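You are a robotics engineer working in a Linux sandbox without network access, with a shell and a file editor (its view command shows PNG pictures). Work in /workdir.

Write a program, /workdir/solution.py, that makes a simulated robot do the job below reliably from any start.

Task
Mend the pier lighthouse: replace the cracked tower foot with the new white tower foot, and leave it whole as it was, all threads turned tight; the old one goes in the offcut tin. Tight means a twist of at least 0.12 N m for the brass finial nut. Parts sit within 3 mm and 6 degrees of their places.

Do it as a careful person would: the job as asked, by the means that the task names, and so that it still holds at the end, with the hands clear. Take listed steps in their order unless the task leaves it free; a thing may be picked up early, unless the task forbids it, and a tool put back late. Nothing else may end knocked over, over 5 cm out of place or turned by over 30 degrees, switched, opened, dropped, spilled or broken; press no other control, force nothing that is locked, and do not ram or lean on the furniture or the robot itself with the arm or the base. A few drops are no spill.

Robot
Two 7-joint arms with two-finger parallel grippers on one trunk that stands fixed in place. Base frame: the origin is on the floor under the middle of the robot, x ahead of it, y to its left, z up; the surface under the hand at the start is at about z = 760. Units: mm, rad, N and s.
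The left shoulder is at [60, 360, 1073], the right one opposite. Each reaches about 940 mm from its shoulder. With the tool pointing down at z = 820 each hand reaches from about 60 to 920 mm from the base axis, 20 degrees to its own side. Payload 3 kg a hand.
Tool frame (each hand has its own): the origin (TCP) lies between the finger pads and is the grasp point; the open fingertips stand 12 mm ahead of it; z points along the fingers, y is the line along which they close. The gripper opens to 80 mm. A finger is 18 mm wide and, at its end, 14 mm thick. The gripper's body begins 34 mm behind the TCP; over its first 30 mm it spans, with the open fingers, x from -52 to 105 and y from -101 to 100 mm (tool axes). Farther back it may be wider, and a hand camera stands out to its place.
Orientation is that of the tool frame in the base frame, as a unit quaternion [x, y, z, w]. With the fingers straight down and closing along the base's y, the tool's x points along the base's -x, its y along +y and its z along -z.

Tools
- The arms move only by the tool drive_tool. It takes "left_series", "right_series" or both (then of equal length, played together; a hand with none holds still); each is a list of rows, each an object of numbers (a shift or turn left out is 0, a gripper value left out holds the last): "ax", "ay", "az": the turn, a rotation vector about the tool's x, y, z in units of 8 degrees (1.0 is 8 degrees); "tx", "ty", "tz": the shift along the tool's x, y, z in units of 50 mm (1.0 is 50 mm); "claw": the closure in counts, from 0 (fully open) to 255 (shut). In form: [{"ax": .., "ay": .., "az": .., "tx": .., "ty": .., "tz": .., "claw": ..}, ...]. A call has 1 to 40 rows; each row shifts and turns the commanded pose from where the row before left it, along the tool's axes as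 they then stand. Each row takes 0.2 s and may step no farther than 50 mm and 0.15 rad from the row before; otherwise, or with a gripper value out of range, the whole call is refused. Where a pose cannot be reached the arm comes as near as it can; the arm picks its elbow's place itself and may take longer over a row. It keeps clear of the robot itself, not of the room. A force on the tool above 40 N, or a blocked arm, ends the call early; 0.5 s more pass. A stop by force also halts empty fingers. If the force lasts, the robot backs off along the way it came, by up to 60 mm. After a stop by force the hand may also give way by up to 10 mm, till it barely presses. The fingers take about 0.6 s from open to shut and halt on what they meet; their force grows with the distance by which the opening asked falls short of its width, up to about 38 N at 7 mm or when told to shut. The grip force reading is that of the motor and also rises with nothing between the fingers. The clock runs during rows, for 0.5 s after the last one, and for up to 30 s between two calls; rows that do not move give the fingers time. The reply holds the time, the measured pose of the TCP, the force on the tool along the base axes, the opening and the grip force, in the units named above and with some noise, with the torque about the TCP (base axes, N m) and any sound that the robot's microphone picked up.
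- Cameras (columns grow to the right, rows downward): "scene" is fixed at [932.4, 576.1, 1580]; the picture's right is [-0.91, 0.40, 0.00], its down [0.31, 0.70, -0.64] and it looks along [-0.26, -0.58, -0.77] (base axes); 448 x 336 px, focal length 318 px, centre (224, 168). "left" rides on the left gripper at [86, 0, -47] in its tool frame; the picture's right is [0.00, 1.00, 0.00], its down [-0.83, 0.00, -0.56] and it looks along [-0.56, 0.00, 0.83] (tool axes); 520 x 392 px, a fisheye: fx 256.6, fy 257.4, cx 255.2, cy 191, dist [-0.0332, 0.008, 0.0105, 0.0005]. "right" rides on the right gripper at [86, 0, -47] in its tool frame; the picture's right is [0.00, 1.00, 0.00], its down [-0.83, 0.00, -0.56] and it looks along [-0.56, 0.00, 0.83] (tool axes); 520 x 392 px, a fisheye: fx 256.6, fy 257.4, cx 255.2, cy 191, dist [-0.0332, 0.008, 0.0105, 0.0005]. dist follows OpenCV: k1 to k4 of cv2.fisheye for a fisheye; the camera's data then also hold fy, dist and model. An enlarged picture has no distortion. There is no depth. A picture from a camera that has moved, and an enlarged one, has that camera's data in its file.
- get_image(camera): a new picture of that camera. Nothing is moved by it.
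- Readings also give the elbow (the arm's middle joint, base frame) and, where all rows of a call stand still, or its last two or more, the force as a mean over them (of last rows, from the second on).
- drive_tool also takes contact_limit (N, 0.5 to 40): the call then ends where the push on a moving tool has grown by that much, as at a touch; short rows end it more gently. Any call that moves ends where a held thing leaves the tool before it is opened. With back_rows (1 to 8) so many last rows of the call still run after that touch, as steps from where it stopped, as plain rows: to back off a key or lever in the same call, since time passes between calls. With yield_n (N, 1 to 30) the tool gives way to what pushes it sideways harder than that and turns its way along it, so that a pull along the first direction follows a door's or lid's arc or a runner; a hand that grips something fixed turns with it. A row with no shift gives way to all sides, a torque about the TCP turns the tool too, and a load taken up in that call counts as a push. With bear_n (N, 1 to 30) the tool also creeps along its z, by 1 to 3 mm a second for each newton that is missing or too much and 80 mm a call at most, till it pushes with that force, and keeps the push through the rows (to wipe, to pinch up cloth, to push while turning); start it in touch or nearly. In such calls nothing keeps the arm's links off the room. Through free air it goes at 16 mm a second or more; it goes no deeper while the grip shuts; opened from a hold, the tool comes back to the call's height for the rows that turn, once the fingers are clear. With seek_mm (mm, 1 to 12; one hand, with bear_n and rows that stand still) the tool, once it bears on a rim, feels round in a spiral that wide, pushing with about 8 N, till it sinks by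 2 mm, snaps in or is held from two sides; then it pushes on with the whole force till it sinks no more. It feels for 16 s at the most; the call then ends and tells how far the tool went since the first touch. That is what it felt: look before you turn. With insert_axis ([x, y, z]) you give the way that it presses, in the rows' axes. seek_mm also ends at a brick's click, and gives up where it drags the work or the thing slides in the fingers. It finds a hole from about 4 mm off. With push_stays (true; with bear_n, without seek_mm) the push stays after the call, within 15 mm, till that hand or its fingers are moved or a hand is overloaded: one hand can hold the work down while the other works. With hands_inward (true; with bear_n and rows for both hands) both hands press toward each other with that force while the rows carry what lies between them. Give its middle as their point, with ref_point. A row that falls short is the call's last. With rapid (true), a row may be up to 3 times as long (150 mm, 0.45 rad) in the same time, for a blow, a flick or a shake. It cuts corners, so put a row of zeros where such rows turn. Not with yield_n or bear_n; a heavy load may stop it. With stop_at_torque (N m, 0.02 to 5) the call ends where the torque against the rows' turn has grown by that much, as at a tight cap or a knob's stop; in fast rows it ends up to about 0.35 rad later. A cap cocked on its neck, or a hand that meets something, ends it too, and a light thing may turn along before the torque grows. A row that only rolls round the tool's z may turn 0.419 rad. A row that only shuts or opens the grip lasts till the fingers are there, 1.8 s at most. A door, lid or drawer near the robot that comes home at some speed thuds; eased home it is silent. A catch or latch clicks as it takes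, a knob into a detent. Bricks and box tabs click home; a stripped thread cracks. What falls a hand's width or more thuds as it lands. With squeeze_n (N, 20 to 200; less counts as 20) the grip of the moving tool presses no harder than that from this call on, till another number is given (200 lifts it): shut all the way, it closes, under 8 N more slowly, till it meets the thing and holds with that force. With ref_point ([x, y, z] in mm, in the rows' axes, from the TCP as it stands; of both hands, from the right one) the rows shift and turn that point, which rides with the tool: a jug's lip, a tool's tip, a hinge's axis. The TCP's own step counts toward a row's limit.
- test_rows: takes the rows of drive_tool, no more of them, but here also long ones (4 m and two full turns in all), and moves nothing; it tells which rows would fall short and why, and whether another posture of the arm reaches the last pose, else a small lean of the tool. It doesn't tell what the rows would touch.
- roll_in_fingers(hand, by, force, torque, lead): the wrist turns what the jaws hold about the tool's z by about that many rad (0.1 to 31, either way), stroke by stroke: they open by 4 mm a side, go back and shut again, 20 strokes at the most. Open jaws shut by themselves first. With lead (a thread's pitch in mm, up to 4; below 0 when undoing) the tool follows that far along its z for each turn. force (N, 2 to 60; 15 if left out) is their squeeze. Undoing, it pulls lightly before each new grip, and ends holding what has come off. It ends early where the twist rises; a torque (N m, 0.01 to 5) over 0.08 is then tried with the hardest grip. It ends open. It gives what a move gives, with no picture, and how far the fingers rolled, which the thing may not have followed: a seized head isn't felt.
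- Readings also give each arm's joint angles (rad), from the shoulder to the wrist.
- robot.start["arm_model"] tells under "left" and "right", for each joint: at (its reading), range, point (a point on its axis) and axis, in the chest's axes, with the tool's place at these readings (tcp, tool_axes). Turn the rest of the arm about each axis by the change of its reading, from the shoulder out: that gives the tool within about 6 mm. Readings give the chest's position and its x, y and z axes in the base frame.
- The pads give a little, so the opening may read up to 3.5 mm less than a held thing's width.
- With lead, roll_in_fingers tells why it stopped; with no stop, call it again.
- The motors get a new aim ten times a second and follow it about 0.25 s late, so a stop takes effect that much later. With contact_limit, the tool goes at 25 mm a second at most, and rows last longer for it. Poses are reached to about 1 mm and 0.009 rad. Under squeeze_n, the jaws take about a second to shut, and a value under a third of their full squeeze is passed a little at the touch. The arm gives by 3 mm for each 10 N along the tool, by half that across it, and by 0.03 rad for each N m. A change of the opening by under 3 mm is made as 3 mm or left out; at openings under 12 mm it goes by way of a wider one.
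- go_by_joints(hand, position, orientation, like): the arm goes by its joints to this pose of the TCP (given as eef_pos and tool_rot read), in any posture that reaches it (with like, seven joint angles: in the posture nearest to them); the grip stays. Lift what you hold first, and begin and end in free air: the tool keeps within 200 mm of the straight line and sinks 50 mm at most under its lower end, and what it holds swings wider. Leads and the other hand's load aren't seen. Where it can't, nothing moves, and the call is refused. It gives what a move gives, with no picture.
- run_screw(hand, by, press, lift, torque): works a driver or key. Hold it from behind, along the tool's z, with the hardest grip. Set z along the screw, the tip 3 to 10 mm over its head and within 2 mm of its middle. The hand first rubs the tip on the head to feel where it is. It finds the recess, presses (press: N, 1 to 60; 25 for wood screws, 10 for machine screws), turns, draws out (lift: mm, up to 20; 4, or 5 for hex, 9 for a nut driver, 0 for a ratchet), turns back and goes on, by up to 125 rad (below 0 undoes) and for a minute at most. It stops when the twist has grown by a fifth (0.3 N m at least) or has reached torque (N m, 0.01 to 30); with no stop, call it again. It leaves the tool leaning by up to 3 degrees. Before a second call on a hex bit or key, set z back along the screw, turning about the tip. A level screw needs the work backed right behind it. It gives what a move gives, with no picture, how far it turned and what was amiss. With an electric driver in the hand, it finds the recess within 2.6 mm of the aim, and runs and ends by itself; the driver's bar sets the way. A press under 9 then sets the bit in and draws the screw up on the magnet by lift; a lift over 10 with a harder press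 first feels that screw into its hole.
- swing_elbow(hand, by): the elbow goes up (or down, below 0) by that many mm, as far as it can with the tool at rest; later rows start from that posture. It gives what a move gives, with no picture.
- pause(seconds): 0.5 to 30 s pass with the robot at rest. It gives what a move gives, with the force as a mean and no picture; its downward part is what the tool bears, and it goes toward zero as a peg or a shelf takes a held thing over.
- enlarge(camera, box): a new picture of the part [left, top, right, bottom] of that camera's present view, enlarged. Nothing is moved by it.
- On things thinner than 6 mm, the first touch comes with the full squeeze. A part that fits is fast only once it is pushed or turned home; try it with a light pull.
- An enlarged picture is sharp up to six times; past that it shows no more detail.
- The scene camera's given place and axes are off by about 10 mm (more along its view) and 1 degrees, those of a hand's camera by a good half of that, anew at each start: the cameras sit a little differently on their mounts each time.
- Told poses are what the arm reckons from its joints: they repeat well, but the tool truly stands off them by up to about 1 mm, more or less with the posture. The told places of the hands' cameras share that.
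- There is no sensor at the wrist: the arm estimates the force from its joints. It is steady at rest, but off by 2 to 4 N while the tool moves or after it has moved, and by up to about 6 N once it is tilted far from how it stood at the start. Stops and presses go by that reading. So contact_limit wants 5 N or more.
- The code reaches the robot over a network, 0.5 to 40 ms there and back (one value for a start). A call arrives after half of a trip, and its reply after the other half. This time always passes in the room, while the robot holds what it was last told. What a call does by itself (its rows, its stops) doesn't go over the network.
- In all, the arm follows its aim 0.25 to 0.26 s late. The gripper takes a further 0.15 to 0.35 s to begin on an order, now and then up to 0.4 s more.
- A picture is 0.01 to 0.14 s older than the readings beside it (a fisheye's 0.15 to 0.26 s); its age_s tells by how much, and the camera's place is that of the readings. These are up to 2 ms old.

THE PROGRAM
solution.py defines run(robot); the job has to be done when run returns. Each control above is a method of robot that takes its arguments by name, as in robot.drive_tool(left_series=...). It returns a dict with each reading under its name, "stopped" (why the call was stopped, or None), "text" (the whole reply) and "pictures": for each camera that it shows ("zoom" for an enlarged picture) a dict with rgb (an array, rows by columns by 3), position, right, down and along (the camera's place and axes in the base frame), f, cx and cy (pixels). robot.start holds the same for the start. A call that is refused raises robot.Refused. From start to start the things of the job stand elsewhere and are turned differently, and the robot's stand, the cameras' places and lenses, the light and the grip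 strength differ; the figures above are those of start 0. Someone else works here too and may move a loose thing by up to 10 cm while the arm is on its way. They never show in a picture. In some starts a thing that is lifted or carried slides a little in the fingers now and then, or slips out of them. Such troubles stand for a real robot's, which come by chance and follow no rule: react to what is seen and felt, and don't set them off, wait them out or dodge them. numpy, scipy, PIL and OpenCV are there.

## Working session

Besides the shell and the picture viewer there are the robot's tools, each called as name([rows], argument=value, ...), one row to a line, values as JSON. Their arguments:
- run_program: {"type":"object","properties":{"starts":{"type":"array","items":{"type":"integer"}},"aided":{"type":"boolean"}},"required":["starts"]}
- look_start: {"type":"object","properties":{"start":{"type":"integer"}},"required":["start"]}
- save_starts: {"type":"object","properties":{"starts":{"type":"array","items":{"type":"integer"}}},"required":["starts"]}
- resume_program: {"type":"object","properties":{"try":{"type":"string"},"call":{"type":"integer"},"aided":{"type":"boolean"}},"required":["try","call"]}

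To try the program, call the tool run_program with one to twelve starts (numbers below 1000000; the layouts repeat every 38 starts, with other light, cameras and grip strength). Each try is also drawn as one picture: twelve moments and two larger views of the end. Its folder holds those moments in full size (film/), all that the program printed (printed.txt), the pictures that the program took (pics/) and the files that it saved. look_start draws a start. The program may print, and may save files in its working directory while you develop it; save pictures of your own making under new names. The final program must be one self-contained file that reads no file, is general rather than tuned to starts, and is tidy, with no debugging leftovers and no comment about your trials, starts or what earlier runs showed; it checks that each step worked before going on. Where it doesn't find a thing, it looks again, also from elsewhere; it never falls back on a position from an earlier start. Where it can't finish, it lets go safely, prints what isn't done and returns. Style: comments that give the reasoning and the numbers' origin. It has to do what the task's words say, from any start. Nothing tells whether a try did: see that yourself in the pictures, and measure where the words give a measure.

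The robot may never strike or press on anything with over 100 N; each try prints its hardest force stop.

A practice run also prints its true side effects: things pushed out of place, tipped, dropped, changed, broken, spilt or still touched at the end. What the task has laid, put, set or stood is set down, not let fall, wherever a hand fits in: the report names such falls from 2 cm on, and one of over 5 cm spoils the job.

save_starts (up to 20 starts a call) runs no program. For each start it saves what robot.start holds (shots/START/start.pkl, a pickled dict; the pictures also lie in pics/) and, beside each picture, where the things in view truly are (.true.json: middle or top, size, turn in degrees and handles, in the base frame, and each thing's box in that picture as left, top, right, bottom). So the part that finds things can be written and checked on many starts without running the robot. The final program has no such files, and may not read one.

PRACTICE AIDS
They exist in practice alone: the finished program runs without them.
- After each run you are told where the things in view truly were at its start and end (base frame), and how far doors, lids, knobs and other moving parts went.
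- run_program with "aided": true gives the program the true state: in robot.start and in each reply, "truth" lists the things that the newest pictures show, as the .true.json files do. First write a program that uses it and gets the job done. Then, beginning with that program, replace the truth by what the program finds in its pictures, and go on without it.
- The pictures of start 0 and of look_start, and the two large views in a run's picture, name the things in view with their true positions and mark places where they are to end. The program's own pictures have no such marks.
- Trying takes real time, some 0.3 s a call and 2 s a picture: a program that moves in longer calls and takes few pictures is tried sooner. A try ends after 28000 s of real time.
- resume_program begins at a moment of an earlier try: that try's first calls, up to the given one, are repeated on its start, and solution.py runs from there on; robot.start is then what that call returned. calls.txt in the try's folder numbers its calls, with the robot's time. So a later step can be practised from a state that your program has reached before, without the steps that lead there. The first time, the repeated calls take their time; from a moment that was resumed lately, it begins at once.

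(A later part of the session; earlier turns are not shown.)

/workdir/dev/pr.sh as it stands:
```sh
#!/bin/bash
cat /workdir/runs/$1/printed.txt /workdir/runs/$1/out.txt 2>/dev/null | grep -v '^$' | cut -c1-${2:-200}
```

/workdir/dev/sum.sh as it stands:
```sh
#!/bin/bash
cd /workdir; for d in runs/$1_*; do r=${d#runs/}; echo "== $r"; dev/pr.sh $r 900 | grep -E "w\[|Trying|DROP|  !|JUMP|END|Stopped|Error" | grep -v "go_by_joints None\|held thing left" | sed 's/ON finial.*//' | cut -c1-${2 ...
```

run_program(starts=[3040,3078,3057,3095,3039,3077,3051,3045,3068,3070,3067,3074], aided=true)

```text
start 3040: the program ran to its end; ended at 1073 s after 683 calls; force stops 0; side effects: none; picture: runs/038_start3040/film.png
truly, at the start (base frame, mm): model pier middle [761.0, -169.0, 832.0], turned 135.0 degrees; white tower foot middle [915.0, -247.0, 778.0], turned 110.0 degrees; red tower top middle [761.0, -169.0, 833.0], turned 135.0 degrees; black gallery middle [761.0, -169.0, 856.0], turned 135.0 degrees; yellow lantern middle [761.0, -169.0, 869.0], turned 135.0 degrees; green roof middle [761.0, -169.0, 888.0], turned 135.0 degrees; brass finial nut middle [761.0, -169.0, 906.0], turned 135.0 degrees; cracked tower foot middle [761.0, -169.0, 800.0], turned 135.0 degrees; offcut tin top [850.0, 310.0, 761.0], turned 90.0 degrees; tiny swept-wing attack jet middle [555.0, -278.0, 786.0], turned 89.0 degrees; tiny mid-size delta jet middle [555.0, -309.0, 786.0], turned 90.0 degrees; aircraft sprue middle [576.0, -256.0, 778.0], turned 90.0 degrees; tiny wide-winged bomber middle [552.0, -220.0, 788.0], turned 90.0 degrees; tiny short-winged fighter middle [602.0, -274.0, 768.0], turned 90.0 degrees; tiny wide delta jet middle [600.0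, -310.0, 768.0], turned 90.0 degrees; tiny narrow delta jet middle [603.0, -236.0, 769.0], turned 90.0 degrees
truly, at the end (base frame, mm): model pier middle [761.0, -169.0, 832.0], turned 135.0 degrees; white tower foot middle [761.0, -169.0, 800.0], turned 15.0 degrees; red tower top middle [761.0, -169.0, 833.0], turned 135.0 degrees; black gallery middle [761.0, -169.0, 856.0], turned 135.0 degrees; yellow lantern middle [761.0, -169.0, 869.0], turned 135.0 degrees; green roof middle [761.0, -169.0, 888.0], turned 135.0 degrees; brass finial nut middle [761.0, -169.0, 906.0], turned -154.0 degrees; cracked tower foot middle [848.0, 309.0, 782.0], turned -49.0 degrees; offcut tin top [850.0, 310.0, 761.0], turned 90.0 degrees; dial middle [580.0, 410.0, 808.0], turned to 0.0 degrees (shut 0.0, open 355.0); tiny mid-size delta jet middle [555.0, -309.0, 786.0], turned 90.0 degrees; kitchen timer middle [580.0, 410.0, 777.0], turned 90.0 degrees; model aircraft carrier middle [464.0, -204.0, 856.0], turned 90.0 degrees; wooden display base middle [449.0, -219.0, 775.0], turned 90.0 degrees; masking tape middle [600.0, 550.0, 772.0], turned 90.0 degrees; aircraft sprue middle [576.0, -256.0, 778.0], turned 90.0 degrees
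truly, parts that move: dial turns from 0 (shut) to 355 (open) degrees: 0 at the start, 0 to 0 on the way, 0 at the end; booklet cover turns from 0 (shut) to 180 (open) degrees: -0 at the start, -0 to -0 on the way, -0 at the end; kitchen scale tare button slides from 0 (shut) to 2 (open) mm: -0 at the start, -0 to -0 on the way, -0 at the end

start 3078: the program ran to its end; ended at 1096 s after 707 calls; force stops 0; side effects: none; picture: runs/038_start3078/film.png
truly, at the start (base frame, mm): model pier middle [761.0, -169.0, 832.0], turned 135.0 degrees; white tower foot middle [915.0, -247.0, 778.0], turned 110.0 degrees; red tower top middle [761.0, -169.0, 833.0], turned 135.0 degrees; black gallery middle [761.0, -169.0, 856.0], turned 135.0 degrees; yellow lantern middle [761.0, -169.0, 869.0], turned 135.0 degrees; green roof middle [761.0, -169.0, 888.0], turned 135.0 degrees; brass finial nut middle [761.0, -169.0, 906.0], turned 135.0 degrees; cracked tower foot middle [761.0, -169.0, 800.0], turned 135.0 degrees; offcut tin top [850.0, 310.0, 761.0], turned 90.0 degrees; tiny mid-size delta jet middle [555.0, -309.0, 786.0], turned 90.0 degrees; tiny swept-wing attack jet middle [555.0, -278.0, 786.0], turned 89.0 degrees; tiny wide-winged bomber middle [552.0, -220.0, 788.0], turned 90.0 degrees; model aircraft carrier middle [464.0, -204.0, 856.0], turned 90.0 degrees; aircraft sprue middle [576.0, -256.0, 778.0], turned 90.0 degrees; ship nameplate middle [534.0, -207.0, 786.0], turned 90.0 degrees; tiny wide delta jet middle [600.0, -310.0, 768.0], turned 90.0 degrees
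truly, at the end (base frame, mm): model pier middle [762.0, -168.0, 832.0], turned 135.0 degrees; white tower foot middle [762.0, -168.0, 800.0], turned 15.0 degrees; red tower top middle [761.0, -169.0, 833.0], turned 136.0 degrees; black gallery middle [761.0, -169.0, 856.0], turned 136.0 degrees; yellow lantern middle [761.0, -169.0, 869.0], turned 136.0 degrees; green roof middle [761.0, -168.0, 888.0], turned 113.0 degrees; brass finial nut middle [762.0, -168.0, 906.0], turned -151.0 degrees; cracked tower foot middle [848.0, 306.0, 782.0], turned 72.0 degrees; offcut tin top [850.0, 310.0, 761.0], turned 90.0 degrees; dial middle [580.0, 410.0, 808.0], turned to 0.0 degrees (shut 0.0, open 355.0); kitchen timer middle [580.0, 410.0, 777.0], turned 90.0 degrees; tiny mid-size delta jet middle [555.0, -309.0, 786.0], turned 90.0 degrees; model aircraft carrier middle [464.0, -204.0, 856.0], turned 90.0 degrees; tiny swept-wing attack jet middle [555.0, -278.0, 786.0], turned 89.0 degrees; wooden display base middle [449.0, -219.0, 775.0], turned 90.0 degrees; masking tape middle [600.0, 550.0, 772.0], turned 90.0 degrees
truly, parts that move: dial turns from 0 (shut) to 355 (open) degrees: 0 at the start, 0 to 0 on the way, 0 at the end; kitchen scale tare button slides from 0 (shut) to 2 (open) mm: -0 at the start, -0 to -0 on the way, -0 at the end; booklet cover turns from 0 (shut) to 180 (open) degrees: -0 at the start, -0 to -0 on the way, -0 at the end

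start 3057: the program ran to its end; ended at 969 s after 625 calls; force stops 0; side effects: none; picture: runs/038_start3057/film.png
truly, at the start (base frame, mm): model pier middle [787.0, -186.0, 832.0], turned 145.0 degrees; white tower foot middle [925.0, -277.0, 778.0], turned 105.0 degrees; red tower top middle [787.0, -186.0, 833.0], turned 145.0 degrees; black gallery middle [787.0, -186.0, 856.0], turned 145.0 degrees; yellow lantern middle [787.0, -186.0, 869.0], turned 145.0 degrees; green roof middle [787.0, -186.0, 888.0], turned 145.0 degrees; brass finial nut middle [787.0, -186.0, 906.0], turned 145.0 degrees; cracked tower foot middle [787.0, -186.0, 800.0], turned 145.0 degrees; offcut tin top [850.0, 310.0, 761.0], turned 90.0 degrees; tiny mid-size delta jet middle [555.0, -309.0, 786.0], turned 90.0 degrees; tiny swept-wing attack jet middle [556.0, -278.0, 786.0], turned 89.0 degrees; aircraft sprue middle [576.0, -256.0, 778.0], turned 90.0 degrees; tiny wide delta jet middle [601.0, -310.0, 768.0], turned 90.0 degrees; tiny radar housing middle [557.0, -321.0, 767.0], turned 90.0 degrees; tiny wide-winged bomber middle [553.0, -220.0, 788.0], turned 90.0 degrees; tiny short-winged fighter middle [602.0, -273.0, 768.0], turned 90.0 degrees
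truly, at the end (base frame, mm): model pier middle [787.0, -186.0, 832.0], turned 144.0 degrees; white tower foot middle [788.0, -186.0, 800.0], turned 85.0 degrees; red tower top middle [787.0, -186.0, 833.0], turned 140.0 degrees; black gallery middle [787.0, -186.0, 856.0], turned 144.0 degrees; yellow lantern middle [787.0, -186.0, 869.0], turned 144.0 degrees; green roof middle [787.0, -186.0, 888.0], turned 136.0 degrees; brass finial nut middle [787.0, -186.0, 906.0], turned -123.0 degrees; cracked tower foot middle [850.0, 306.0, 782.0], turned -125.0 degrees; offcut tin top [850.0, 310.0, 761.0], turned 90.0 degrees; dial middle [580.0, 410.0, 808.0], turned to 0.0 degrees (shut 0.0, open 355.0); kitchen timer middle [580.0, 410.0, 777.0], turned 90.0 degrees; tiny mid-size delta jet middle [555.0, -309.0, 786.0], turned 90.0 degrees; model aircraft carrier middle [465.0, -204.0, 856.0], turned 90.0 degrees; wooden display base middle [450.0, -219.0, 775.0], turned 90.0 degrees; masking tape middle [600.0, 550.0, 772.0], turned 90.0 degrees; aircraft sprue middle [576.0, -256.0, 778.0], turned 90.0 degrees
truly, parts that move: dial turns from 0 (shut) to 355 (open) degrees: 0 at the start, 0 to 0 on the way, 0 at the end; booklet cover turns from 0 (shut) to 180 (open) degrees: -0 at the start, -0 to -0 on the way, -0 at the end; kitchen scale tare button slides from 0 (shut) to 2 (open) mm: -0 at the start, -0 to -0 on the way, -0 at the end; middle table drawer slides from 0 (shut) to 310 (open) mm: 0 at the start, 0 to 0 on the way, 0 at the end

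start 3095: the program ran to its end; ended at 989 s after 651 calls; force stops 0; side effects: none; picture: runs/038_start3095/film.png
truly, at the start (base frame, mm): model pier middle [787.0, -186.0, 832.0], turned 145.0 degrees; white tower foot middle [925.0, -277.0, 778.0], turned 105.0 degrees; red tower top middle [787.0, -186.0, 833.0], turned 145.0 degrees; black gallery middle [787.0, -186.0, 856.0], turned 145.0 degrees; yellow lantern middle [787.0, -186.0, 869.0], turned 145.0 degrees; green roof middle [787.0, -186.0, 888.0], turned 145.0 degrees; brass finial nut middle [787.0, -186.0, 906.0], turned 145.0 degrees; cracked tower foot middle [787.0, -186.0, 800.0], turned 145.0 degrees; offcut tin top [850.0, 310.0, 761.0], turned 90.0 degrees; model aircraft carrier middle [465.0, -204.0, 856.0], turned 90.0 degrees; booklet cover middle [636.0, 70.0, 763.0], turned to -0.0 degrees (shut 0.0, open 180.0); instruction booklet middle [636.0, 70.0, 761.0], turned 89.0 degrees; model submarine middle [481.0, -15.0, 859.0], turned 93.0 degrees; tiny swept-wing attack jet middle [556.0, -278.0, 786.0], turned 89.0 degrees; stubby thick light offcut middle [610.0, 38.0, 765.0], turned 90.0 degrees; plain light sprue rod middle [571.0, 60.0, 764.0], turned 90.0 degrees
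truly, at the end (base frame, mm): model pier middle [788.0, -186.0, 832.0], turned 145.0 degrees; white tower foot middle [788.0, -186.0, 800.0], turned 85.0 degrees; red tower top middle [788.0, -186.0, 833.0], turned 128.0 degrees; black gallery middle [788.0, -186.0, 856.0], turned 143.0 degrees; yellow lantern middle [788.0, -186.0, 869.0], turned 144.0 degrees; green roof middle [788.0, -186.0, 888.0], turned 155.0 degrees; brass finial nut middle [788.0, -186.0, 906.0], turned 125.0 degrees; cracked tower foot middle [853.0, 307.0, 782.0], turned -128.0 degrees; offcut tin top [850.0, 310.0, 761.0], turned 90.0 degrees; dial middle [580.0, 410.0, 808.0], turned to 0.0 degrees (shut 0.0, open 355.0); kitchen timer middle [580.0, 410.0, 777.0], turned 90.0 degrees; tiny mid-size delta jet middle [555.0, -309.0, 786.0], turned 90.0 degrees; model aircraft carrier middle [465.0, -204.0, 856.0], turned 90.0 degrees; wooden display base middle [450.0, -219.0, 775.0], turned 90.0 degrees; masking tape middle [600.0, 550.0, 772.0], turned 90.0 degrees; aircraft sprue middle [576.0, -256.0, 778.0], turned 90.0 degrees
truly, parts that move: booklet cover turns from 0 (shut) to 180 (open) degrees: -0 at the start, -0 to -0 on the way, -0 at the end; dial turns from 0 (shut) to 355 (open) degrees: 0 at the start, 0 to 0 on the way, 0 at the end; kitchen scale tare button slides from 0 (shut) to 2 (open) mm: -0 at the start, -0 to -0 on the way, -0 at the end

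start 3039: the program ran to its end; ended at 1317 s after 955 calls; force stops 0; side effects: none; picture: runs/038_start3039/film.png
truly, at the start (base frame, mm): model pier middle [801.0, -138.0, 832.0], turned 152.0 degrees; white tower foot middle [947.0, -214.0, 778.0], turned 113.0 degrees; red tower top middle [801.0, -138.0, 833.0], turned 152.0 degrees; black gallery middle [801.0, -138.0, 856.0], turned 152.0 degrees; yellow lantern middle [801.0, -138.0, 869.0], turned 152.0 degrees; green roof middle [801.0, -138.0, 888.0], turned 152.0 degrees; brass finial nut middle [801.0, -138.0, 906.0], turned 152.0 degrees; cracked tower foot middle [801.0, -138.0, 800.0], turned 152.0 degrees; offcut tin top [850.0, 310.0, 761.0], turned 90.0 degrees; model submarine middle [481.0, -15.0, 859.0], turned 93.0 degrees; tiny mid-size delta jet middle [555.0, -309.0, 786.0], turned 90.0 degrees; tiny swept-wing attack jet middle [556.0, -278.0, 786.0], turned 89.0 degrees; plain light sprue rod middle [571.0, 60.0, 764.0], turned 90.0 degrees; light runner with three pins middle [582.0, 45.0, 765.0], turned 90.0 degrees; aircraft sprue middle [576.0, -256.0, 778.0], turned 90.0 degrees; booklet cover middle [636.0, 70.0, 763.0], turned to -0.0 degrees (shut 0.0, open 180.0)
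truly, at the end (base frame, mm): model pier middle [801.0, -137.0, 832.0], turned 153.0 degrees; white tower foot middle [947.0, -214.0, 778.0], turned 113.0 degrees; red tower top middle [640.0, -500.0, 775.0], turned -56.0 degrees; black gallery middle [640.0, -401.0, 768.0], turned -163.0 degrees; yellow lantern middle [820.0, -261.0, 772.0], turned 134.0 degrees; green roof middle [700.0, -340.0, 767.0], turned 150.0 degrees; brass finial nut middle [740.0, -282.0, 770.0], turned -96.0 degrees; cracked tower foot middle [850.0, 307.0, 782.0], turned -119.0 degrees; offcut tin top [850.0, 310.0, 761.0], turned 90.0 degrees; tiny jet middle [910.0, -22.0, 764.0], turned 90.0 degrees; spare runner middle [910.0, -20.0, 762.0], turned 90.0 degrees; frigate hull middle [920.0, -440.0, 769.0], turned 87.0 degrees; destroyer hull middle [850.0, -450.0, 769.0], turned 102.0 degrees; dial middle [580.0, 410.0, 808.0], turned to 0.0 degrees (shut 0.0, open 355.0); tug hull middle [765.0, -450.0, 770.0], turned 95.0 degrees; kitchen timer middle [580.0, 410.0, 777.0], turned 90.0 degrees
truly, parts that move: booklet cover turns from 0 (shut) to 180 (open) degrees: -0 at the start, -0 to -0 on the way, -0 at the end; dial turns from 0 (shut) to 355 (open) degrees: 0 at the start, 0 to 0 on the way, 0 at the end; kitchen scale tare button slides from 0 (shut) to 2 (open) mm: -0 at the start, -0 to -0 on the way, -0 at the end

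start 3077: the program ran to its end; ended at 1357 s after 858 calls; force stops 0; side effects: none; picture: runs/038_start3077/film.png
truly, at the start (base frame, mm): model pier middle [801.0, -138.0, 832.0], turned 152.0 degrees; white tower foot middle [946.0, -214.0, 778.0], turned 113.0 degrees; red tower top middle [801.0, -138.0, 833.0], turned 152.0 degrees; black gallery middle [801.0, -138.0, 856.0], turned 152.0 degrees; yellow lantern middle [801.0, -138.0, 869.0], turned 152.0 degrees; green roof middle [801.0, -138.0, 888.0], turned 152.0 degrees; brass finial nut middle [801.0, -138.0, 906.0], turned 152.0 degrees; cracked tower foot middle [801.0, -138.0, 800.0], turned 152.0 degrees; offcut tin top [850.0, 310.0, 761.0], turned 90.0 degrees; dial middle [580.0, 410.0, 808.0], turned to 0.0 degrees (shut 0.0, open 355.0); tiny mid-size delta jet middle [555.0, -309.0, 786.0], turned 90.0 degrees; tiny swept-wing attack jet middle [555.0, -278.0, 786.0], turned 89.0 degrees; model aircraft carrier middle [464.0, -204.0, 856.0], turned 90.0 degrees; aircraft sprue middle [576.0, -256.0, 778.0], turned 90.0 degrees; tiny wide-winged bomber middle [552.0, -220.0, 788.0], turned 90.0 degrees; kitchen timer middle [580.0, 410.0, 777.0], turned 90.0 degrees
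truly, at the end (base frame, mm): model pier middle [801.0, -137.0, 832.0], turned 152.0 degrees; white tower foot middle [801.0, -138.0, 800.0], turned 91.0 degrees; red tower top middle [801.0, -138.0, 833.0], turned 121.0 degrees; black gallery middle [801.0, -138.0, 856.0], turned 146.0 degrees; yellow lantern middle [801.0, -137.0, 869.0], turned 146.0 degrees; green roof middle [801.0, -137.0, 888.0], turned 146.0 degrees; brass finial nut middle [801.0, -137.0, 906.0], turned -112.0 degrees; cracked tower foot middle [849.0, 309.0, 782.0], turned -92.0 degrees; offcut tin top [850.0, 310.0, 761.0], turned 90.0 degrees; dial middle [580.0, 410.0, 808.0], turned to 0.0 degrees (shut 0.0, open 355.0); kitchen timer middle [580.0, 410.0, 777.0], turned 90.0 degrees; tiny mid-size delta jet middle [555.0, -309.0, 786.0], turned 90.0 degrees; model aircraft carrier middle [464.0, -204.0, 856.0], turned 90.0 degrees; tiny swept-wing attack jet middle [555.0, -278.0, 786.0], turned 89.0 degrees; tiny radar housing middle [557.0, -321.0, 767.0], turned 90.0 degrees; wooden display base middle [449.0, -219.0, 775.0], turned 90.0 degrees
truly, parts that move: dial turns from 0 (shut) to 355 (open) degrees: 0 at the start, 0 to 0 on the way, 0 at the end; middle table drawer slides from 0 (shut) to 310 (open) mm: 0 at the start, 0 to 0 on the way, 0 at the end; kitchen scale tare button slides from 0 (shut) to 2 (open) mm: -0 at the start, -0 to -0 on the way, -0 at the end; booklet cover turns from 0 (shut) to 180 (open) degrees: -0 at the start, -0 to -0 on the way, -0 at the end

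start 3051: the program ran to its end; ended at 873 s after 568 calls; force stops 0; side effects: none; picture: runs/038_start3051/film.png
truly, at the start (base frame, mm): model pier middle [617.0, -77.0, 832.0], turned -91.0 degrees; white tower foot middle [568.0, 62.0, 778.0], turned -86.0 degrees; red tower top middle [617.0, -77.0, 833.0], turned -91.0 degrees; black gallery middle [617.0, -77.0, 856.0], turned -91.0 degrees; yellow lantern middle [617.0, -77.0, 869.0], turned -91.0 degrees; green roof middle [617.0, -77.0, 888.0], turned -91.0 degrees; brass finial nut middle [617.0, -77.0, 906.0], turned -91.0 degrees; cracked tower foot middle [617.0, -77.0, 800.0], turned -91.0 degrees; offcut tin top [650.0, -560.0, 761.0], turned -90.0 degrees; cork sanding block middle [590.0, -400.0, 772.0], turned -82.0 degrees; blue detail brush middle [605.0, 419.0, 763.0], turned -93.0 degrees; red paint brush middle [645.0, 429.0, 763.0], turned -86.0 degrees; tiny jet middle [590.0, -228.0, 764.0], turned -90.0 degrees; spare runner middle [590.0, -230.0, 762.0], turned -90.0 degrees; dusting brush middle [565.0, -570.0, 776.0], turned -87.0 degrees; offcut tin middle [650.0, -560.0, 774.0], turned -96.0 degrees
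truly, at the end (base frame, mm): model pier middle [617.0, -78.0, 832.0], turned -91.0 degrees; white tower foot middle [617.0, -78.0, 800.0], turned -91.0 degrees; red tower top middle [617.0, -78.0, 833.0], turned -91.0 degrees; black gallery middle [617.0, -78.0, 856.0], turned -91.0 degrees; yellow lantern middle [617.0, -78.0, 869.0], turned -91.0 degrees; green roof middle [617.0, -78.0, 888.0], turned -91.0 degrees; brass finial nut middle [617.0, -78.0, 906.0], turned -59.0 degrees; cracked tower foot middle [651.0, -559.0, 782.0], turned -171.0 degrees; offcut tin top [650.0, -560.0, 761.0], turned -90.0 degrees; cork sanding block middle [590.0, -400.0, 772.0], turned -82.0 degrees; blue detail brush middle [605.0, 419.0, 763.0], turned -93.0 degrees; dusting brush middle [565.0, -570.0, 776.0], turned -87.0 degrees; red paint brush middle [645.0, 429.0, 763.0], turned -86.0 degrees; offcut tin middle [650.0, -560.0, 774.0], turned -96.0 degrees; tiny jet middle [590.0, -228.0, 764.0], turned -90.0 degrees; spare runner middle [590.0, -230.0, 762.0], turned -90.0 degrees
truly, parts that move: middle table drawer slides from 0 (shut) to 310 (open) mm: 0 at the start, 0 to 0 on the way, 0 at the end; kitchen scale tare button slides from 0 (shut) to 2 (open) mm: -0 at the start, -0 to -0 on the way, -0 at the end; left table drawer slides from 0 (shut) to 310 (open) mm: 0 at the start, 0 to 0 on the way, 0 at the end; booklet cover turns from 0 (shut) to 180 (open) degrees: -0 at the start, -0 to -0 on the way, -0 at the end; dial turns from 0 (shut) to 355 (open) degrees: 0 at the start, 0 to 0 on the way, 0 at the end

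start 3045: the program ran to its end; ended at 849 s after 557 calls; force stops 0; side effects: none; picture: runs/038_start3045/film.png
truly, at the start (base frame, mm): model pier middle [410.0, -58.0, 832.0], turned -126.0 degrees; white tower foot middle [521.0, 49.0, 778.0], turned -103.0 degrees; red tower top middle [410.0, -58.0, 833.0], turned -126.0 degrees; black gallery middle [410.0, -58.0, 856.0], turned -126.0 degrees; yellow lantern middle [410.0, -58.0, 869.0], turned -126.0 degrees; green roof middle [410.0, -58.0, 888.0], turned -126.0 degrees; brass finial nut middle [410.0, -58.0, 906.0], turned -126.0 degrees; cracked tower foot middle [410.0, -58.0, 800.0], turned -126.0 degrees; offcut tin top [600.0, -560.0, 761.0], turned -90.0 degrees; cork sanding block middle [540.0, -400.0, 772.0], turned -82.0 degrees; frigate hull middle [530.0, 190.0, 769.0], turned -93.0 degrees; destroyer hull middle [600.0, 200.0, 769.0], turned -78.0 degrees; tiny jet middle [540.0, -228.0, 764.0], turned -90.0 degrees; spare runner middle [540.0, -230.0, 762.0], turned -90.0 degrees; dusting brush middle [515.0, -570.0, 776.0], turned -87.0 degrees; tug hull middle [685.0, 200.0, 770.0], turned -85.0 degrees
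truly, at the end (base frame, mm): model pier middle [411.0, -58.0, 832.0], turned -126.0 degrees; white tower foot middle [411.0, -58.0, 800.0], turned -126.0 degrees; red tower top middle [410.0, -58.0, 833.0], turned -126.0 degrees; black gallery middle [410.0, -58.0, 856.0], turned -126.0 degrees; yellow lantern middle [411.0, -58.0, 869.0], turned -126.0 degrees; green roof middle [411.0, -58.0, 888.0], turned -126.0 degrees; brass finial nut middle [411.0, -58.0, 906.0], turned -54.0 degrees; cracked tower foot middle [601.0, -560.0, 782.0], turned -146.0 degrees; offcut tin top [600.0, -560.0, 761.0], turned -90.0 degrees; cork sanding block middle [540.0, -400.0, 772.0], turned -82.0 degrees; blue detail brush middle [555.0, 419.0, 763.0], turned -93.0 degrees; dusting brush middle [515.0, -570.0, 776.0], turned -87.0 degrees; red paint brush middle [595.0, 429.0, 763.0], turned -86.0 degrees; offcut tin middle [600.0, -560.0, 774.0], turned -96.0 degrees; tiny jet middle [540.0, -228.0, 764.0], turned -90.0 degrees; spare runner middle [540.0, -230.0, 762.0], turned -90.0 degrees
truly, parts that move: kitchen scale tare button slides from 0 (shut) to 2 (open) mm: -0 at the start, -0 to -0 on the way, -0 at the end; middle table drawer slides from 0 (shut) to 310 (open) mm: 0 at the start, 0 to 0 on the way, 0 at the end; right table drawer slides from 0 (shut) to 310 (open) mm: 0 at the start, 0 to 0 on the way, 0 at the end; left table drawer slides from 0 (shut) to 310 (open) mm: 0 at the start, 0 to 0 on the way, 0 at the end; dial turns from 0 (shut) to 355 (open) degrees: 0 at the start, 0 to 0 on the way, 0 at the end

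start 3068: the program ran to its end; ended at 899 s after 594 calls; force stops 0; side effects: none; picture: runs/038_start3068/film.png
truly, at the start (base frame, mm): model pier middle [475.0, -74.0, 832.0], turned -42.0 degrees; white tower foot middle [546.0, 17.0, 778.0], turned -71.0 degrees; red tower top middle [475.0, -74.0, 833.0], turned -42.0 degrees; black gallery middle [475.0, -74.0, 856.0], turned -42.0 degrees; yellow lantern middle [475.0, -74.0, 869.0], turned -42.0 degrees; green roof middle [475.0, -74.0, 888.0], turned -42.0 degrees; brass finial nut middle [475.0, -74.0, 906.0], turned -42.0 degrees; cracked tower foot middle [475.0, -74.0, 800.0], turned -42.0 degrees; offcut tin top [600.0, -610.0, 761.0], turned -90.0 degrees; cork sanding block middle [540.0, -450.0, 772.0], turned -82.0 degrees; tiny jet middle [540.0, -278.0, 764.0], turned -90.0 degrees; spare runner middle [540.0, -280.0, 762.0], turned -90.0 degrees; offcut tin middle [600.0, -610.0, 774.0], turned -96.0 degrees; dusting brush middle [515.0, -620.0, 776.0], turned -87.0 degrees; frigate hull middle [530.0, 140.0, 769.0], turned -93.0 degrees; destroyer hull middle [600.0, 150.0, 769.0], turned -78.0 degrees
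truly, at the end (base frame, mm): model pier middle [474.0, -75.0, 832.0], turned -42.0 degrees; white tower foot middle [474.0, -75.0, 800.0], turned -162.0 degrees; red tower top middle [474.0, -75.0, 833.0], turned -72.0 degrees; black gallery middle [474.0, -75.0, 856.0], turned -68.0 degrees; yellow lantern middle [474.0, -75.0, 869.0], turned -38.0 degrees; green roof middle [474.0, -75.0, 888.0], turned -38.0 degrees; brass finial nut middle [474.0, -75.0, 906.0], turned 33.0 degrees; cracked tower foot middle [600.0, -610.0, 782.0], turned -17.0 degrees; offcut tin top [600.0, -610.0, 761.0], turned -90.0 degrees; cork sanding block middle [540.0, -450.0, 772.0], turned -82.0 degrees; blue detail brush middle [555.0, 369.0, 763.0], turned -93.0 degrees; red paint brush middle [595.0, 379.0, 763.0], turned -86.0 degrees; tiny jet middle [540.0, -278.0, 764.0], turned -90.0 degrees; spare runner middle [540.0, -280.0, 762.0], turned -90.0 degrees; dusting brush middle [515.0, -620.0, 776.0], turned -87.0 degrees; offcut tin middle [600.0, -610.0, 774.0], turned -96.0 degrees
truly, parts that move: kitchen scale tare button slides from 0 (shut) to 2 (open) mm: -0 at the start, -0 to -0 on the way, -0 at the end; right table drawer slides from 0 (shut) to 310 (open) mm: 0 at the start, 0 to 0 on the way, 0 at the end; booklet cover turns from 0 (shut) to 180 (open) degrees: -0 at the start, -0 to -0 on the way, -0 at the end; dial turns from 0 (shut) to 355 (open) degrees: 0 at the start, 0 to 0 on the way, 0 at the end

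start 3070: the program ran to its end; ended at 874 s after 574 calls; force stops 0; side effects: none; picture: runs/038_start3070/film.png
truly, at the start (base frame, mm): model pier middle [473.0, -74.0, 832.0], turned -89.0 degrees; white tower foot middle [546.0, 35.0, 778.0], turned -82.0 degrees; red tower top middle [473.0, -74.0, 833.0], turned -89.0 degrees; black gallery middle [473.0, -74.0, 856.0], turned -89.0 degrees; yellow lantern middle [473.0, -74.0, 869.0], turned -89.0 degrees; green roof middle [473.0, -74.0, 888.0], turned -89.0 degrees; brass finial nut middle [473.0, -74.0, 906.0], turned -89.0 degrees; cracked tower foot middle [473.0, -74.0, 800.0], turned -89.0 degrees; offcut tin top [600.0, -560.0, 761.0], turned -90.0 degrees; cork sanding block middle [540.0, -400.0, 772.0], turned -82.0 degrees; frigate hull middle [530.0, 190.0, 769.0], turned -93.0 degrees; tiny jet middle [540.0, -228.0, 764.0], turned -90.0 degrees; spare runner middle [540.0, -230.0, 762.0], turned -90.0 degrees; destroyer hull middle [600.0, 200.0, 769.0], turned -78.0 degrees; tug hull middle [685.0, 200.0, 770.0], turned -85.0 degrees; dusting brush middle [515.0, -570.0, 776.0], turned -87.0 degrees
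truly, at the end (base frame, mm): model pier middle [473.0, -75.0, 832.0], turned -89.0 degrees; white tower foot middle [473.0, -74.0, 800.0], turned -150.0 degrees; red tower top middle [472.0, -75.0, 833.0], turned -89.0 degrees; black gallery middle [473.0, -75.0, 856.0], turned -86.0 degrees; yellow lantern middle [473.0, -75.0, 869.0], turned -89.0 degrees; green roof middle [473.0, -75.0, 888.0], turned -83.0 degrees; brass finial nut middle [473.0, -75.0, 906.0], turned 32.0 degrees; cracked tower foot middle [601.0, -560.0, 782.0], turned 11.0 degrees; offcut tin top [600.0, -560.0, 761.0], turned -90.0 degrees; cork sanding block middle [540.0, -400.0, 772.0], turned -82.0 degrees; blue detail brush middle [555.0, 419.0, 763.0], turned -93.0 degrees; dusting brush middle [515.0, -570.0, 776.0], turned -87.0 degrees; red paint brush middle [595.0, 429.0, 763.0], turned -86.0 degrees; offcut tin middle [600.0, -560.0, 774.0], turned -96.0 degrees; tiny jet middle [540.0, -228.0, 764.0], turned -90.0 degrees; spare runner middle [540.0, -230.0, 762.0], turned -90.0 degrees
truly, parts that move: kitchen scale tare button slides from 0 (shut) to 2 (open) mm: -0 at the start, -0 to -0 on the way, -0 at the end; middle table drawer slides from 0 (shut) to 310 (open) mm: 0 at the start, 0 to 0 on the way, 0 at the end; right table drawer slides from 0 (shut) to 310 (open) mm: 0 at the start, 0 to 0 on the way, 0 at the end; left table drawer slides from 0 (shut) to 310 (open) mm: 0 at the start, 0 to 0 on the way, 0 at the end; dial turns from 0 (shut) to 355 (open) degrees: 0 at the start, 0 to 0 on the way, 0 at the end

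start 3067: the program ran to its end; ended at 864 s after 559 calls; force stops 0; side effects: none; picture: runs/038_start3067/film.png
truly, at the start (base frame, mm): model pier middle [362.0, -174.0, 832.0], turned -157.0 degrees; white tower foot middle [535.0, -57.0, 778.0], turned -113.0 degrees; red tower top middle [362.0, -174.0, 833.0], turned -157.0 degrees; black gallery middle [362.0, -174.0, 856.0], turned -157.0 degrees; yellow lantern middle [362.0, -174.0, 869.0], turned -157.0 degrees; green roof middle [362.0, -174.0, 888.0], turned -157.0 degrees; brass finial nut middle [362.0, -174.0, 906.0], turned -157.0 degrees; cracked tower foot middle [362.0, -174.0, 800.0], turned -157.0 degrees; offcut tin top [600.0, -660.0, 761.0], turned -90.0 degrees; cork sanding block middle [540.0, -500.0, 772.0], turned -82.0 degrees; destroyer hull middle [600.0, 100.0, 769.0], turned -78.0 degrees; frigate hull middle [530.0, 90.0, 769.0], turned -93.0 degrees; tug hull middle [685.0, 100.0, 770.0], turned -85.0 degrees; tiny jet middle [540.0, -328.0, 764.0], turned -90.0 degrees; spare runner middle [540.0, -330.0, 762.0], turned -90.0 degrees; dusting brush middle [515.0, -670.0, 776.0], turned -87.0 degrees
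truly, at the end (base frame, mm): model pier middle [361.0, -174.0, 832.0], turned -157.0 degrees; white tower foot middle [361.0, -174.0, 800.0], turned 23.0 degrees; red tower top middle [361.0, -174.0, 833.0], turned -155.0 degrees; black gallery middle [361.0, -174.0, 856.0], turned -155.0 degrees; yellow lantern middle [361.0, -174.0, 869.0], turned -156.0 degrees; green roof middle [361.0, -174.0, 888.0], turned -152.0 degrees; brass finial nut middle [361.0, -174.0, 906.0], turned -74.0 degrees; cracked tower foot middle [604.0, -659.0, 782.0], turned -147.0 degrees; offcut tin top [600.0, -660.0, 761.0], turned -90.0 degrees; cork sanding block middle [540.0, -500.0, 772.0], turned -82.0 degrees; tiny jet middle [540.0, -328.0, 764.0], turned -90.0 degrees; spare runner middle [540.0, -330.0, 762.0], turned -90.0 degrees; blue detail brush middle [555.0, 319.0, 763.0], turned -93.0 degrees; red paint brush middle [595.0, 329.0, 763.0], turned -86.0 degrees; dusting brush middle [515.0, -670.0, 776.0], turned -87.0 degrees; offcut tin middle [600.0, -660.0, 774.0], turned -96.0 degrees
truly, parts that move: middle table drawer slides from 0 (shut) to 310 (open) mm: 0 at the start, 0 to 0 on the way, 0 at the end; right table drawer slides from 0 (shut) to 310 (open) mm: 0 at the start, 0 to 0 on the way, 0 at the end; left table drawer slides from 0 (shut) to 310 (open) mm: 0 at the start, 0 to 0 on the way, 0 at the end; kitchen scale tare button slides from 0 (shut) to 2 (open) mm: -0 at the start, -0 to -0 on the way, -0 at the end; dial turns from 0 (shut) to 355 (open) degrees: 0 at the start, 0 to 0 on the way, 0 at the end

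start 3074: the program ran to its end; ended at 875 s after 566 calls; force stops 0; side effects: none; picture: runs/038_start3074/film.png
truly, at the start (base frame, mm): model pier middle [512.0, -88.0, 832.0], turned -113.0 degrees; white tower foot middle [624.0, 21.0, 778.0], turned -98.0 degrees; red tower top middle [512.0, -88.0, 833.0], turned -113.0 degrees; black gallery middle [512.0, -88.0, 856.0], turned -113.0 degrees; yellow lantern middle [512.0, -88.0, 869.0], turned -113.0 degrees; green roof middle [512.0, -88.0, 888.0], turned -113.0 degrees; brass finial nut middle [512.0, -88.0, 906.0], turned -113.0 degrees; cracked tower foot middle [512.0, -88.0, 800.0], turned -113.0 degrees; offcut tin top [700.0, -560.0, 761.0], turned -90.0 degrees; frigate hull middle [630.0, 190.0, 769.0], turned -93.0 degrees; destroyer hull middle [700.0, 200.0, 769.0], turned -78.0 degrees; cork sanding block middle [640.0, -400.0, 772.0], turned -82.0 degrees; dusting brush middle [615.0, -570.0, 776.0], turned -87.0 degrees; tug hull middle [785.0, 200.0, 770.0], turned -85.0 degrees; tiny jet middle [640.0, -228.0, 764.0], turned -90.0 degrees; spare runner middle [640.0, -230.0, 762.0], turned -90.0 degrees
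truly, at the end (base frame, mm): model pier middle [512.0, -88.0, 832.0], turned -113.0 degrees; white tower foot middle [512.0, -89.0, 800.0], turned -113.0 degrees; red tower top middle [512.0, -88.0, 833.0], turned -100.0 degrees; black gallery middle [512.0, -88.0, 856.0], turned -114.0 degrees; yellow lantern middle [512.0, -88.0, 869.0], turned -114.0 degrees; green roof middle [512.0, -88.0, 888.0], turned -118.0 degrees; brass finial nut middle [512.0, -88.0, 906.0], turned -59.0 degrees; cracked tower foot middle [698.0, -560.0, 782.0], turned 168.0 degrees; offcut tin top [700.0, -560.0, 761.0], turned -90.0 degrees; cork sanding block middle [640.0, -400.0, 772.0], turned -82.0 degrees; blue detail brush middle [655.0, 419.0, 763.0], turned -93.0 degrees; dusting brush middle [615.0, -570.0, 776.0], turned -87.0 degrees; red paint brush middle [695.0, 429.0, 763.0], turned -86.0 degrees
truly, parts that move: middle table drawer slides from 0 (shut) to 310 (open) mm: 0 at the start, 0 to 0 on the way, 0 at the end; right table drawer slides from 0 (shut) to 310 (open) mm: 0 at the start, 0 to 0 on the way, 0 at the end; kitchen scale tare button slides from 0 (shut) to 2 (open) mm: -0 at the start, -0 to -0 on the way, -0 at the end; left table drawer slides from 0 (shut) to 310 (open) mm: 0 at the start, 0 to 0 on the way, 0 at the end; booklet cover turns from 0 (shut) to 180 (open) degrees: -0 at the start, -0 to -0 on the way, -0 at the end; dial turns from 0 (shut) to 355 (open) degrees: 0 at the start, 0 to 0 on the way, 0 at the end
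```

```bash
cd /workdir && dev/sum.sh 038 200 | head -60; dev/pr.sh 038_start3039 220 | tail -50
```

```text
== 038_start3039
Trying again: something is in the way of the fingers at the new foot.
Trying again: something is in the way of the fingers at the new foot.
Trying again: something is in the way of the fingers at the new foot.
Trying again: something is in the way of the fingers at the new foot.
Trying again: something is in the way of the fingers at the new foot.
Trying again: something is in the way of the fingers at the new foot.
Trying again: something is in the way of the fingers at the new foot.
Trying again: something is in the way of the fingers at the new foot.
Trying again: something is in the way of the fingers at the new foot.
Trying again: something is in the way of the fingers at the new foot.
Trying again: something is in the way of the fingers at the new foot.
Trying again: something is in the way of the fingers at the new foot.
Trying again: something is in the way of the fingers at the new foot.
Trying again: something is in the way of the fingers at the new foot.
Trying again: something is in the way of the fingers at the new foot.
Stopped: the step kept going wrong. Not done: put on the new foot, put on the red tower top, put on the gallery, put on the lantern, put on the roof, put on the finial nut, set the pier straight, take
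== 038_start3040
w[-153/132] w[172/132] w[138/132] w[103/132] w[90/132 T] w[73/132 T] w[71/113 T] 658 1042.3 
683 1072.8 END 71/135 pier [0. 0.] 0.0 mod [0, 0, 0]
== 038_start3045
w[-157/-128] w[168/-128] w[133/-128] w[100/-128] w[90/-128 T] w[73/-128 T] w[72/-128 T] 532 820.0 
557 848.9 END 72/-126 pier [1. 0.] 0.0 mod [0, 0, 0]
== 038_start3051
w[176/-91] w[142/-91] w[108/-91] w[74/-91] w[57/-91 T] w[42/-91 T] w[32/-93 T] 543 843.7 
568 872.6 END 32/-91 pier [ 0. -1.] 0.0 mod [0, 0, 0]
== 038_start3057
w[-156/143] w[169/143] w[135/143] w[103/144 T] w[93/143 T] w[93/141 T] 600 939.3 
625 969.3 END 93/144 pier [0. 0.] -1.0 mod [1, 0, 0]
== 038_start3067
w[-155/-157] w[170/-157] w[135/-157] w[101/-157] w[92/-157 T] w[85/-157 T] w[82/-156 T] 534 834.5 
559 863.9 END 83/-157 pier [-1.  0.] 0.0 mod [0, 2, 1]
== 038_start3068
Trying again: the gallery has slid in the fingers.
w[-158/-41] w[169/-42] w[135/-42] w[101/-42] w[94/-42 T] w[76/-42 T] w[75/-44 T] 569 870.7 
594 899.4 END 75/-42 pier [-1. -1.] 0.0 mod [0, -4, 4]
== 038_start3070
w[-101/-89] w[-135/-89] w[-168/-90] w[159/-91] w[147/-91 T] w[128/-92 T] w[121/-92 T] 542 837.5 
574 874.2 END 121/-89 pier [ 0. -1.] 0.0 mod [-1, 3, 0]
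== 038_start3074
w[-161/-112] w[167/-113] w[133/-113] w[101/-114] w[85/-114 T] w[68/-123 T] w[53/-136 T] 541 844.6 
566 874.5 END 54/-113 pier [0. 0.] 0.0 mod [0, -1, -1]
== 038_start3077
  ** JUMP 155 take_off/park/approach:finial nut brass finial nut [801.0, -139.0, 930.0] [ 823. -187.  786.] 6
Trying again: the finial nut slipped out of the fingers.
  ** JUMP 156 find_tower/find_oblong/likely_places/look_over:finial nut brass finial nut [823.0, -187.0, 786.0] [ 779. -209.  768.] 134
  ** JUMP 159 find_tower/find_oblong/likely_places/look_over:finial nut brass finial nut [783.0, -208.0, 768.0] [ 776. -215.  768.] 134
  ** JUMP 194 take_off/take/pick/stand_up/park/set_down:finial nut brass finial nut [721.0, -321.0, 773.0] [ 741. -334.  768.] 134
Trying again: the finial nut wasn't where it had been.
Trying again: the finial nut wasn't where it had been.
Trying again: the finial nut had to be stood up.
Trying again: the cracked foot had to be brought into the open.
  ** JUMP 533 put_on/take/take/pick/grasp/approach:red tower top red tower top [801.0, 20.0, 775.0] [844. 109. 775.] 0
Trying again: the red tower top wasn't where it had been.
w[-148/150] w[-180/148] w[145/148] w[120/148 T] w[106/152 T] w[96/158 T] 826 1318.5 
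858 1356.6 END 96/152 pier [0. 1.] 0.0 mod [-1, -6, -6]
== 038_start3078
Trying again: the cracked foot had to be brought into the open.
w[-152/135] w[174/135] w[141/134] w[107/134] w[97/134 T] w[77/130 T] w[74/121 T] 682 1066.5 
707 1096.3 END 74/135 pier [1. 1.] 0.0 mod [0, 1, 1]
535 764.8 found new foot [ 946. -214.  760.   -0.    0.] [ 947. -214.  760.  113.    0.]
543 782.0 at put_on/take/pick/grasp/approach:new foot [ 940. -214.  790.] -175 j4 0.77
Trying again: something is in the way of the fingers at the new foot.
569 810.2   fit find_oblong [ 800. -136.  760.  -27.    0.] 0.49
577 816.5   fit find_part [ 946. -214.  760.    1.    0.] 0.81
577 816.5 found new foot [ 946. -214.  760.    1.    0.] [ 947. -214.  760.  113.    0.]
585 834.0 at put_on/take/pick/grasp/approach:new foot [ 941. -214.  790.] -175 j4 0.79
Trying again: something is in the way of the fingers at the new foot.
609 860.4   fit find_oblong [ 800. -136.  760.  -27.    0.] 0.49
617 867.0   fit find_part [ 946. -213.  760.    1.    0.] 0.81
617 867.0 found new foot [ 946. -213.  760.    1.    0.] [ 947. -214.  760.  113.    0.]
631 898.5 at put_on/take/pick/grasp/approach:new foot [ 940. -214.  790.] -175 j4 0.78
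Trying again: something is in the way of the fingers at the new foot.
659 929.6   fit find_oblong [ 801. -136.  760.  -27.    0.] 0.49
667 937.7   fit find_part [ 947. -213.  760.    2.    0.] 0.80
667 937.7 found new foot [ 947. -213.  760.    2.    0.] [ 947. -214.  760.  113.    0.]
681 967.4 at put_on/take/pick/grasp/approach:new foot [ 941. -214.  790.] -175 j4 0.77
Trying again: something is in the way of the fingers at the new foot.
707 995.3   fit find_oblong [ 801. -136.  760.  -27.    0.] 0.50
715 1001.7   fit find_part [ 946. -213.  760.   -2.    0.] 0.79
715 1001.7 found new foot [ 946. -213.  760.   -2.    0.] [ 947. -214.  760.  113.    0.]
723 1019.9 at put_on/take/pick/grasp/approach:new foot [ 940. -214.  790.] -175 j4 0.78
Trying again: something is in the way of the fingers at the new foot.
749 1047.7   fit find_oblong [ 800. -136.  760.  -27.    0.] 0.49
757 1054.1   fit find_part [ 946. -213.  760.   -1.    0.] 0.80
757 1054.1 found new foot [ 946. -213.  760.   -1.    0.] [ 947. -214.  760.  113.    0.]
765 1072.2 at put_on/take/pick/grasp/approach:new foot [ 940. -214.  790.] -175 j4 0.77
Trying again: something is in the way of the fingers at the new foot.
791 1100.0   fit find_oblong [ 800. -136.  760.  -27.    0.] 0.49
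799 1106.5   fit find_part [ 946. -213.  760.   -0.    0.] 0.80
799 1106.5 found new foot [ 946. -213.  760.   -0.    0.] [ 947. -214.  760.  113.    0.]
807 1125.7 at put_on/take/pick/grasp/approach:new foot [ 940. -214.  790.] -175 j4 0.78
Trying again: something is in the way of the fingers at the new foot.
833 1155.1   fit find_oblong [ 801. -137.  760.  -27.    0.] 0.49
841 1161.5   fit find_part [ 946. -213.  760.    0.    0.] 0.80
841 1161.5 found new foot [ 946. -213.  760.    0.    0.] [ 947. -214.  760.  113.    0.]
849 1180.3 at put_on/take/pick/grasp/approach:new foot [ 940. -214.  790.] -175 j4 0.79
Trying again: something is in the way of the fingers at the new foot.
875 1209.6   fit find_oblong [ 800. -136.  760.  -27.    0.] 0.50
883 1216.1   fit find_part [ 946. -213.  760.   -1.    0.] 0.80
883 1216.1 found new foot [ 946. -213.  760.   -1.    0.] [ 947. -214.  760.  113.    0.]
891 1234.4 at put_on/take/pick/grasp/approach:new foot [ 940. -214.  790.] -175 j4 0.78
Trying again: something is in the way of the fingers at the new foot.
919 1264.8   fit find_oblong [ 800. -136.  760.  -27.    0.] 0.48
927 1271.3   fit find_part [ 946. -213.  760.    1.    0.] 0.81
927 1271.3 found new foot [ 946. -213.  760.    1.    0.] [ 947. -214.  760.  113.    0.]
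941 1301.0 at put_on/take/pick/grasp/approach:new foot [ 940. -214.  790.] -175 j4 0.77
Trying again: something is in the way of the fingers at the new foot.
Stopped: the step kept going wrong. Not done: put on the new foot, put on the red tower top, put on the gallery, put on the lantern, put on the roof, put on the finial nut, set the pier straight, take the hands away.
955 1316.8 cpu 213.450432953
```

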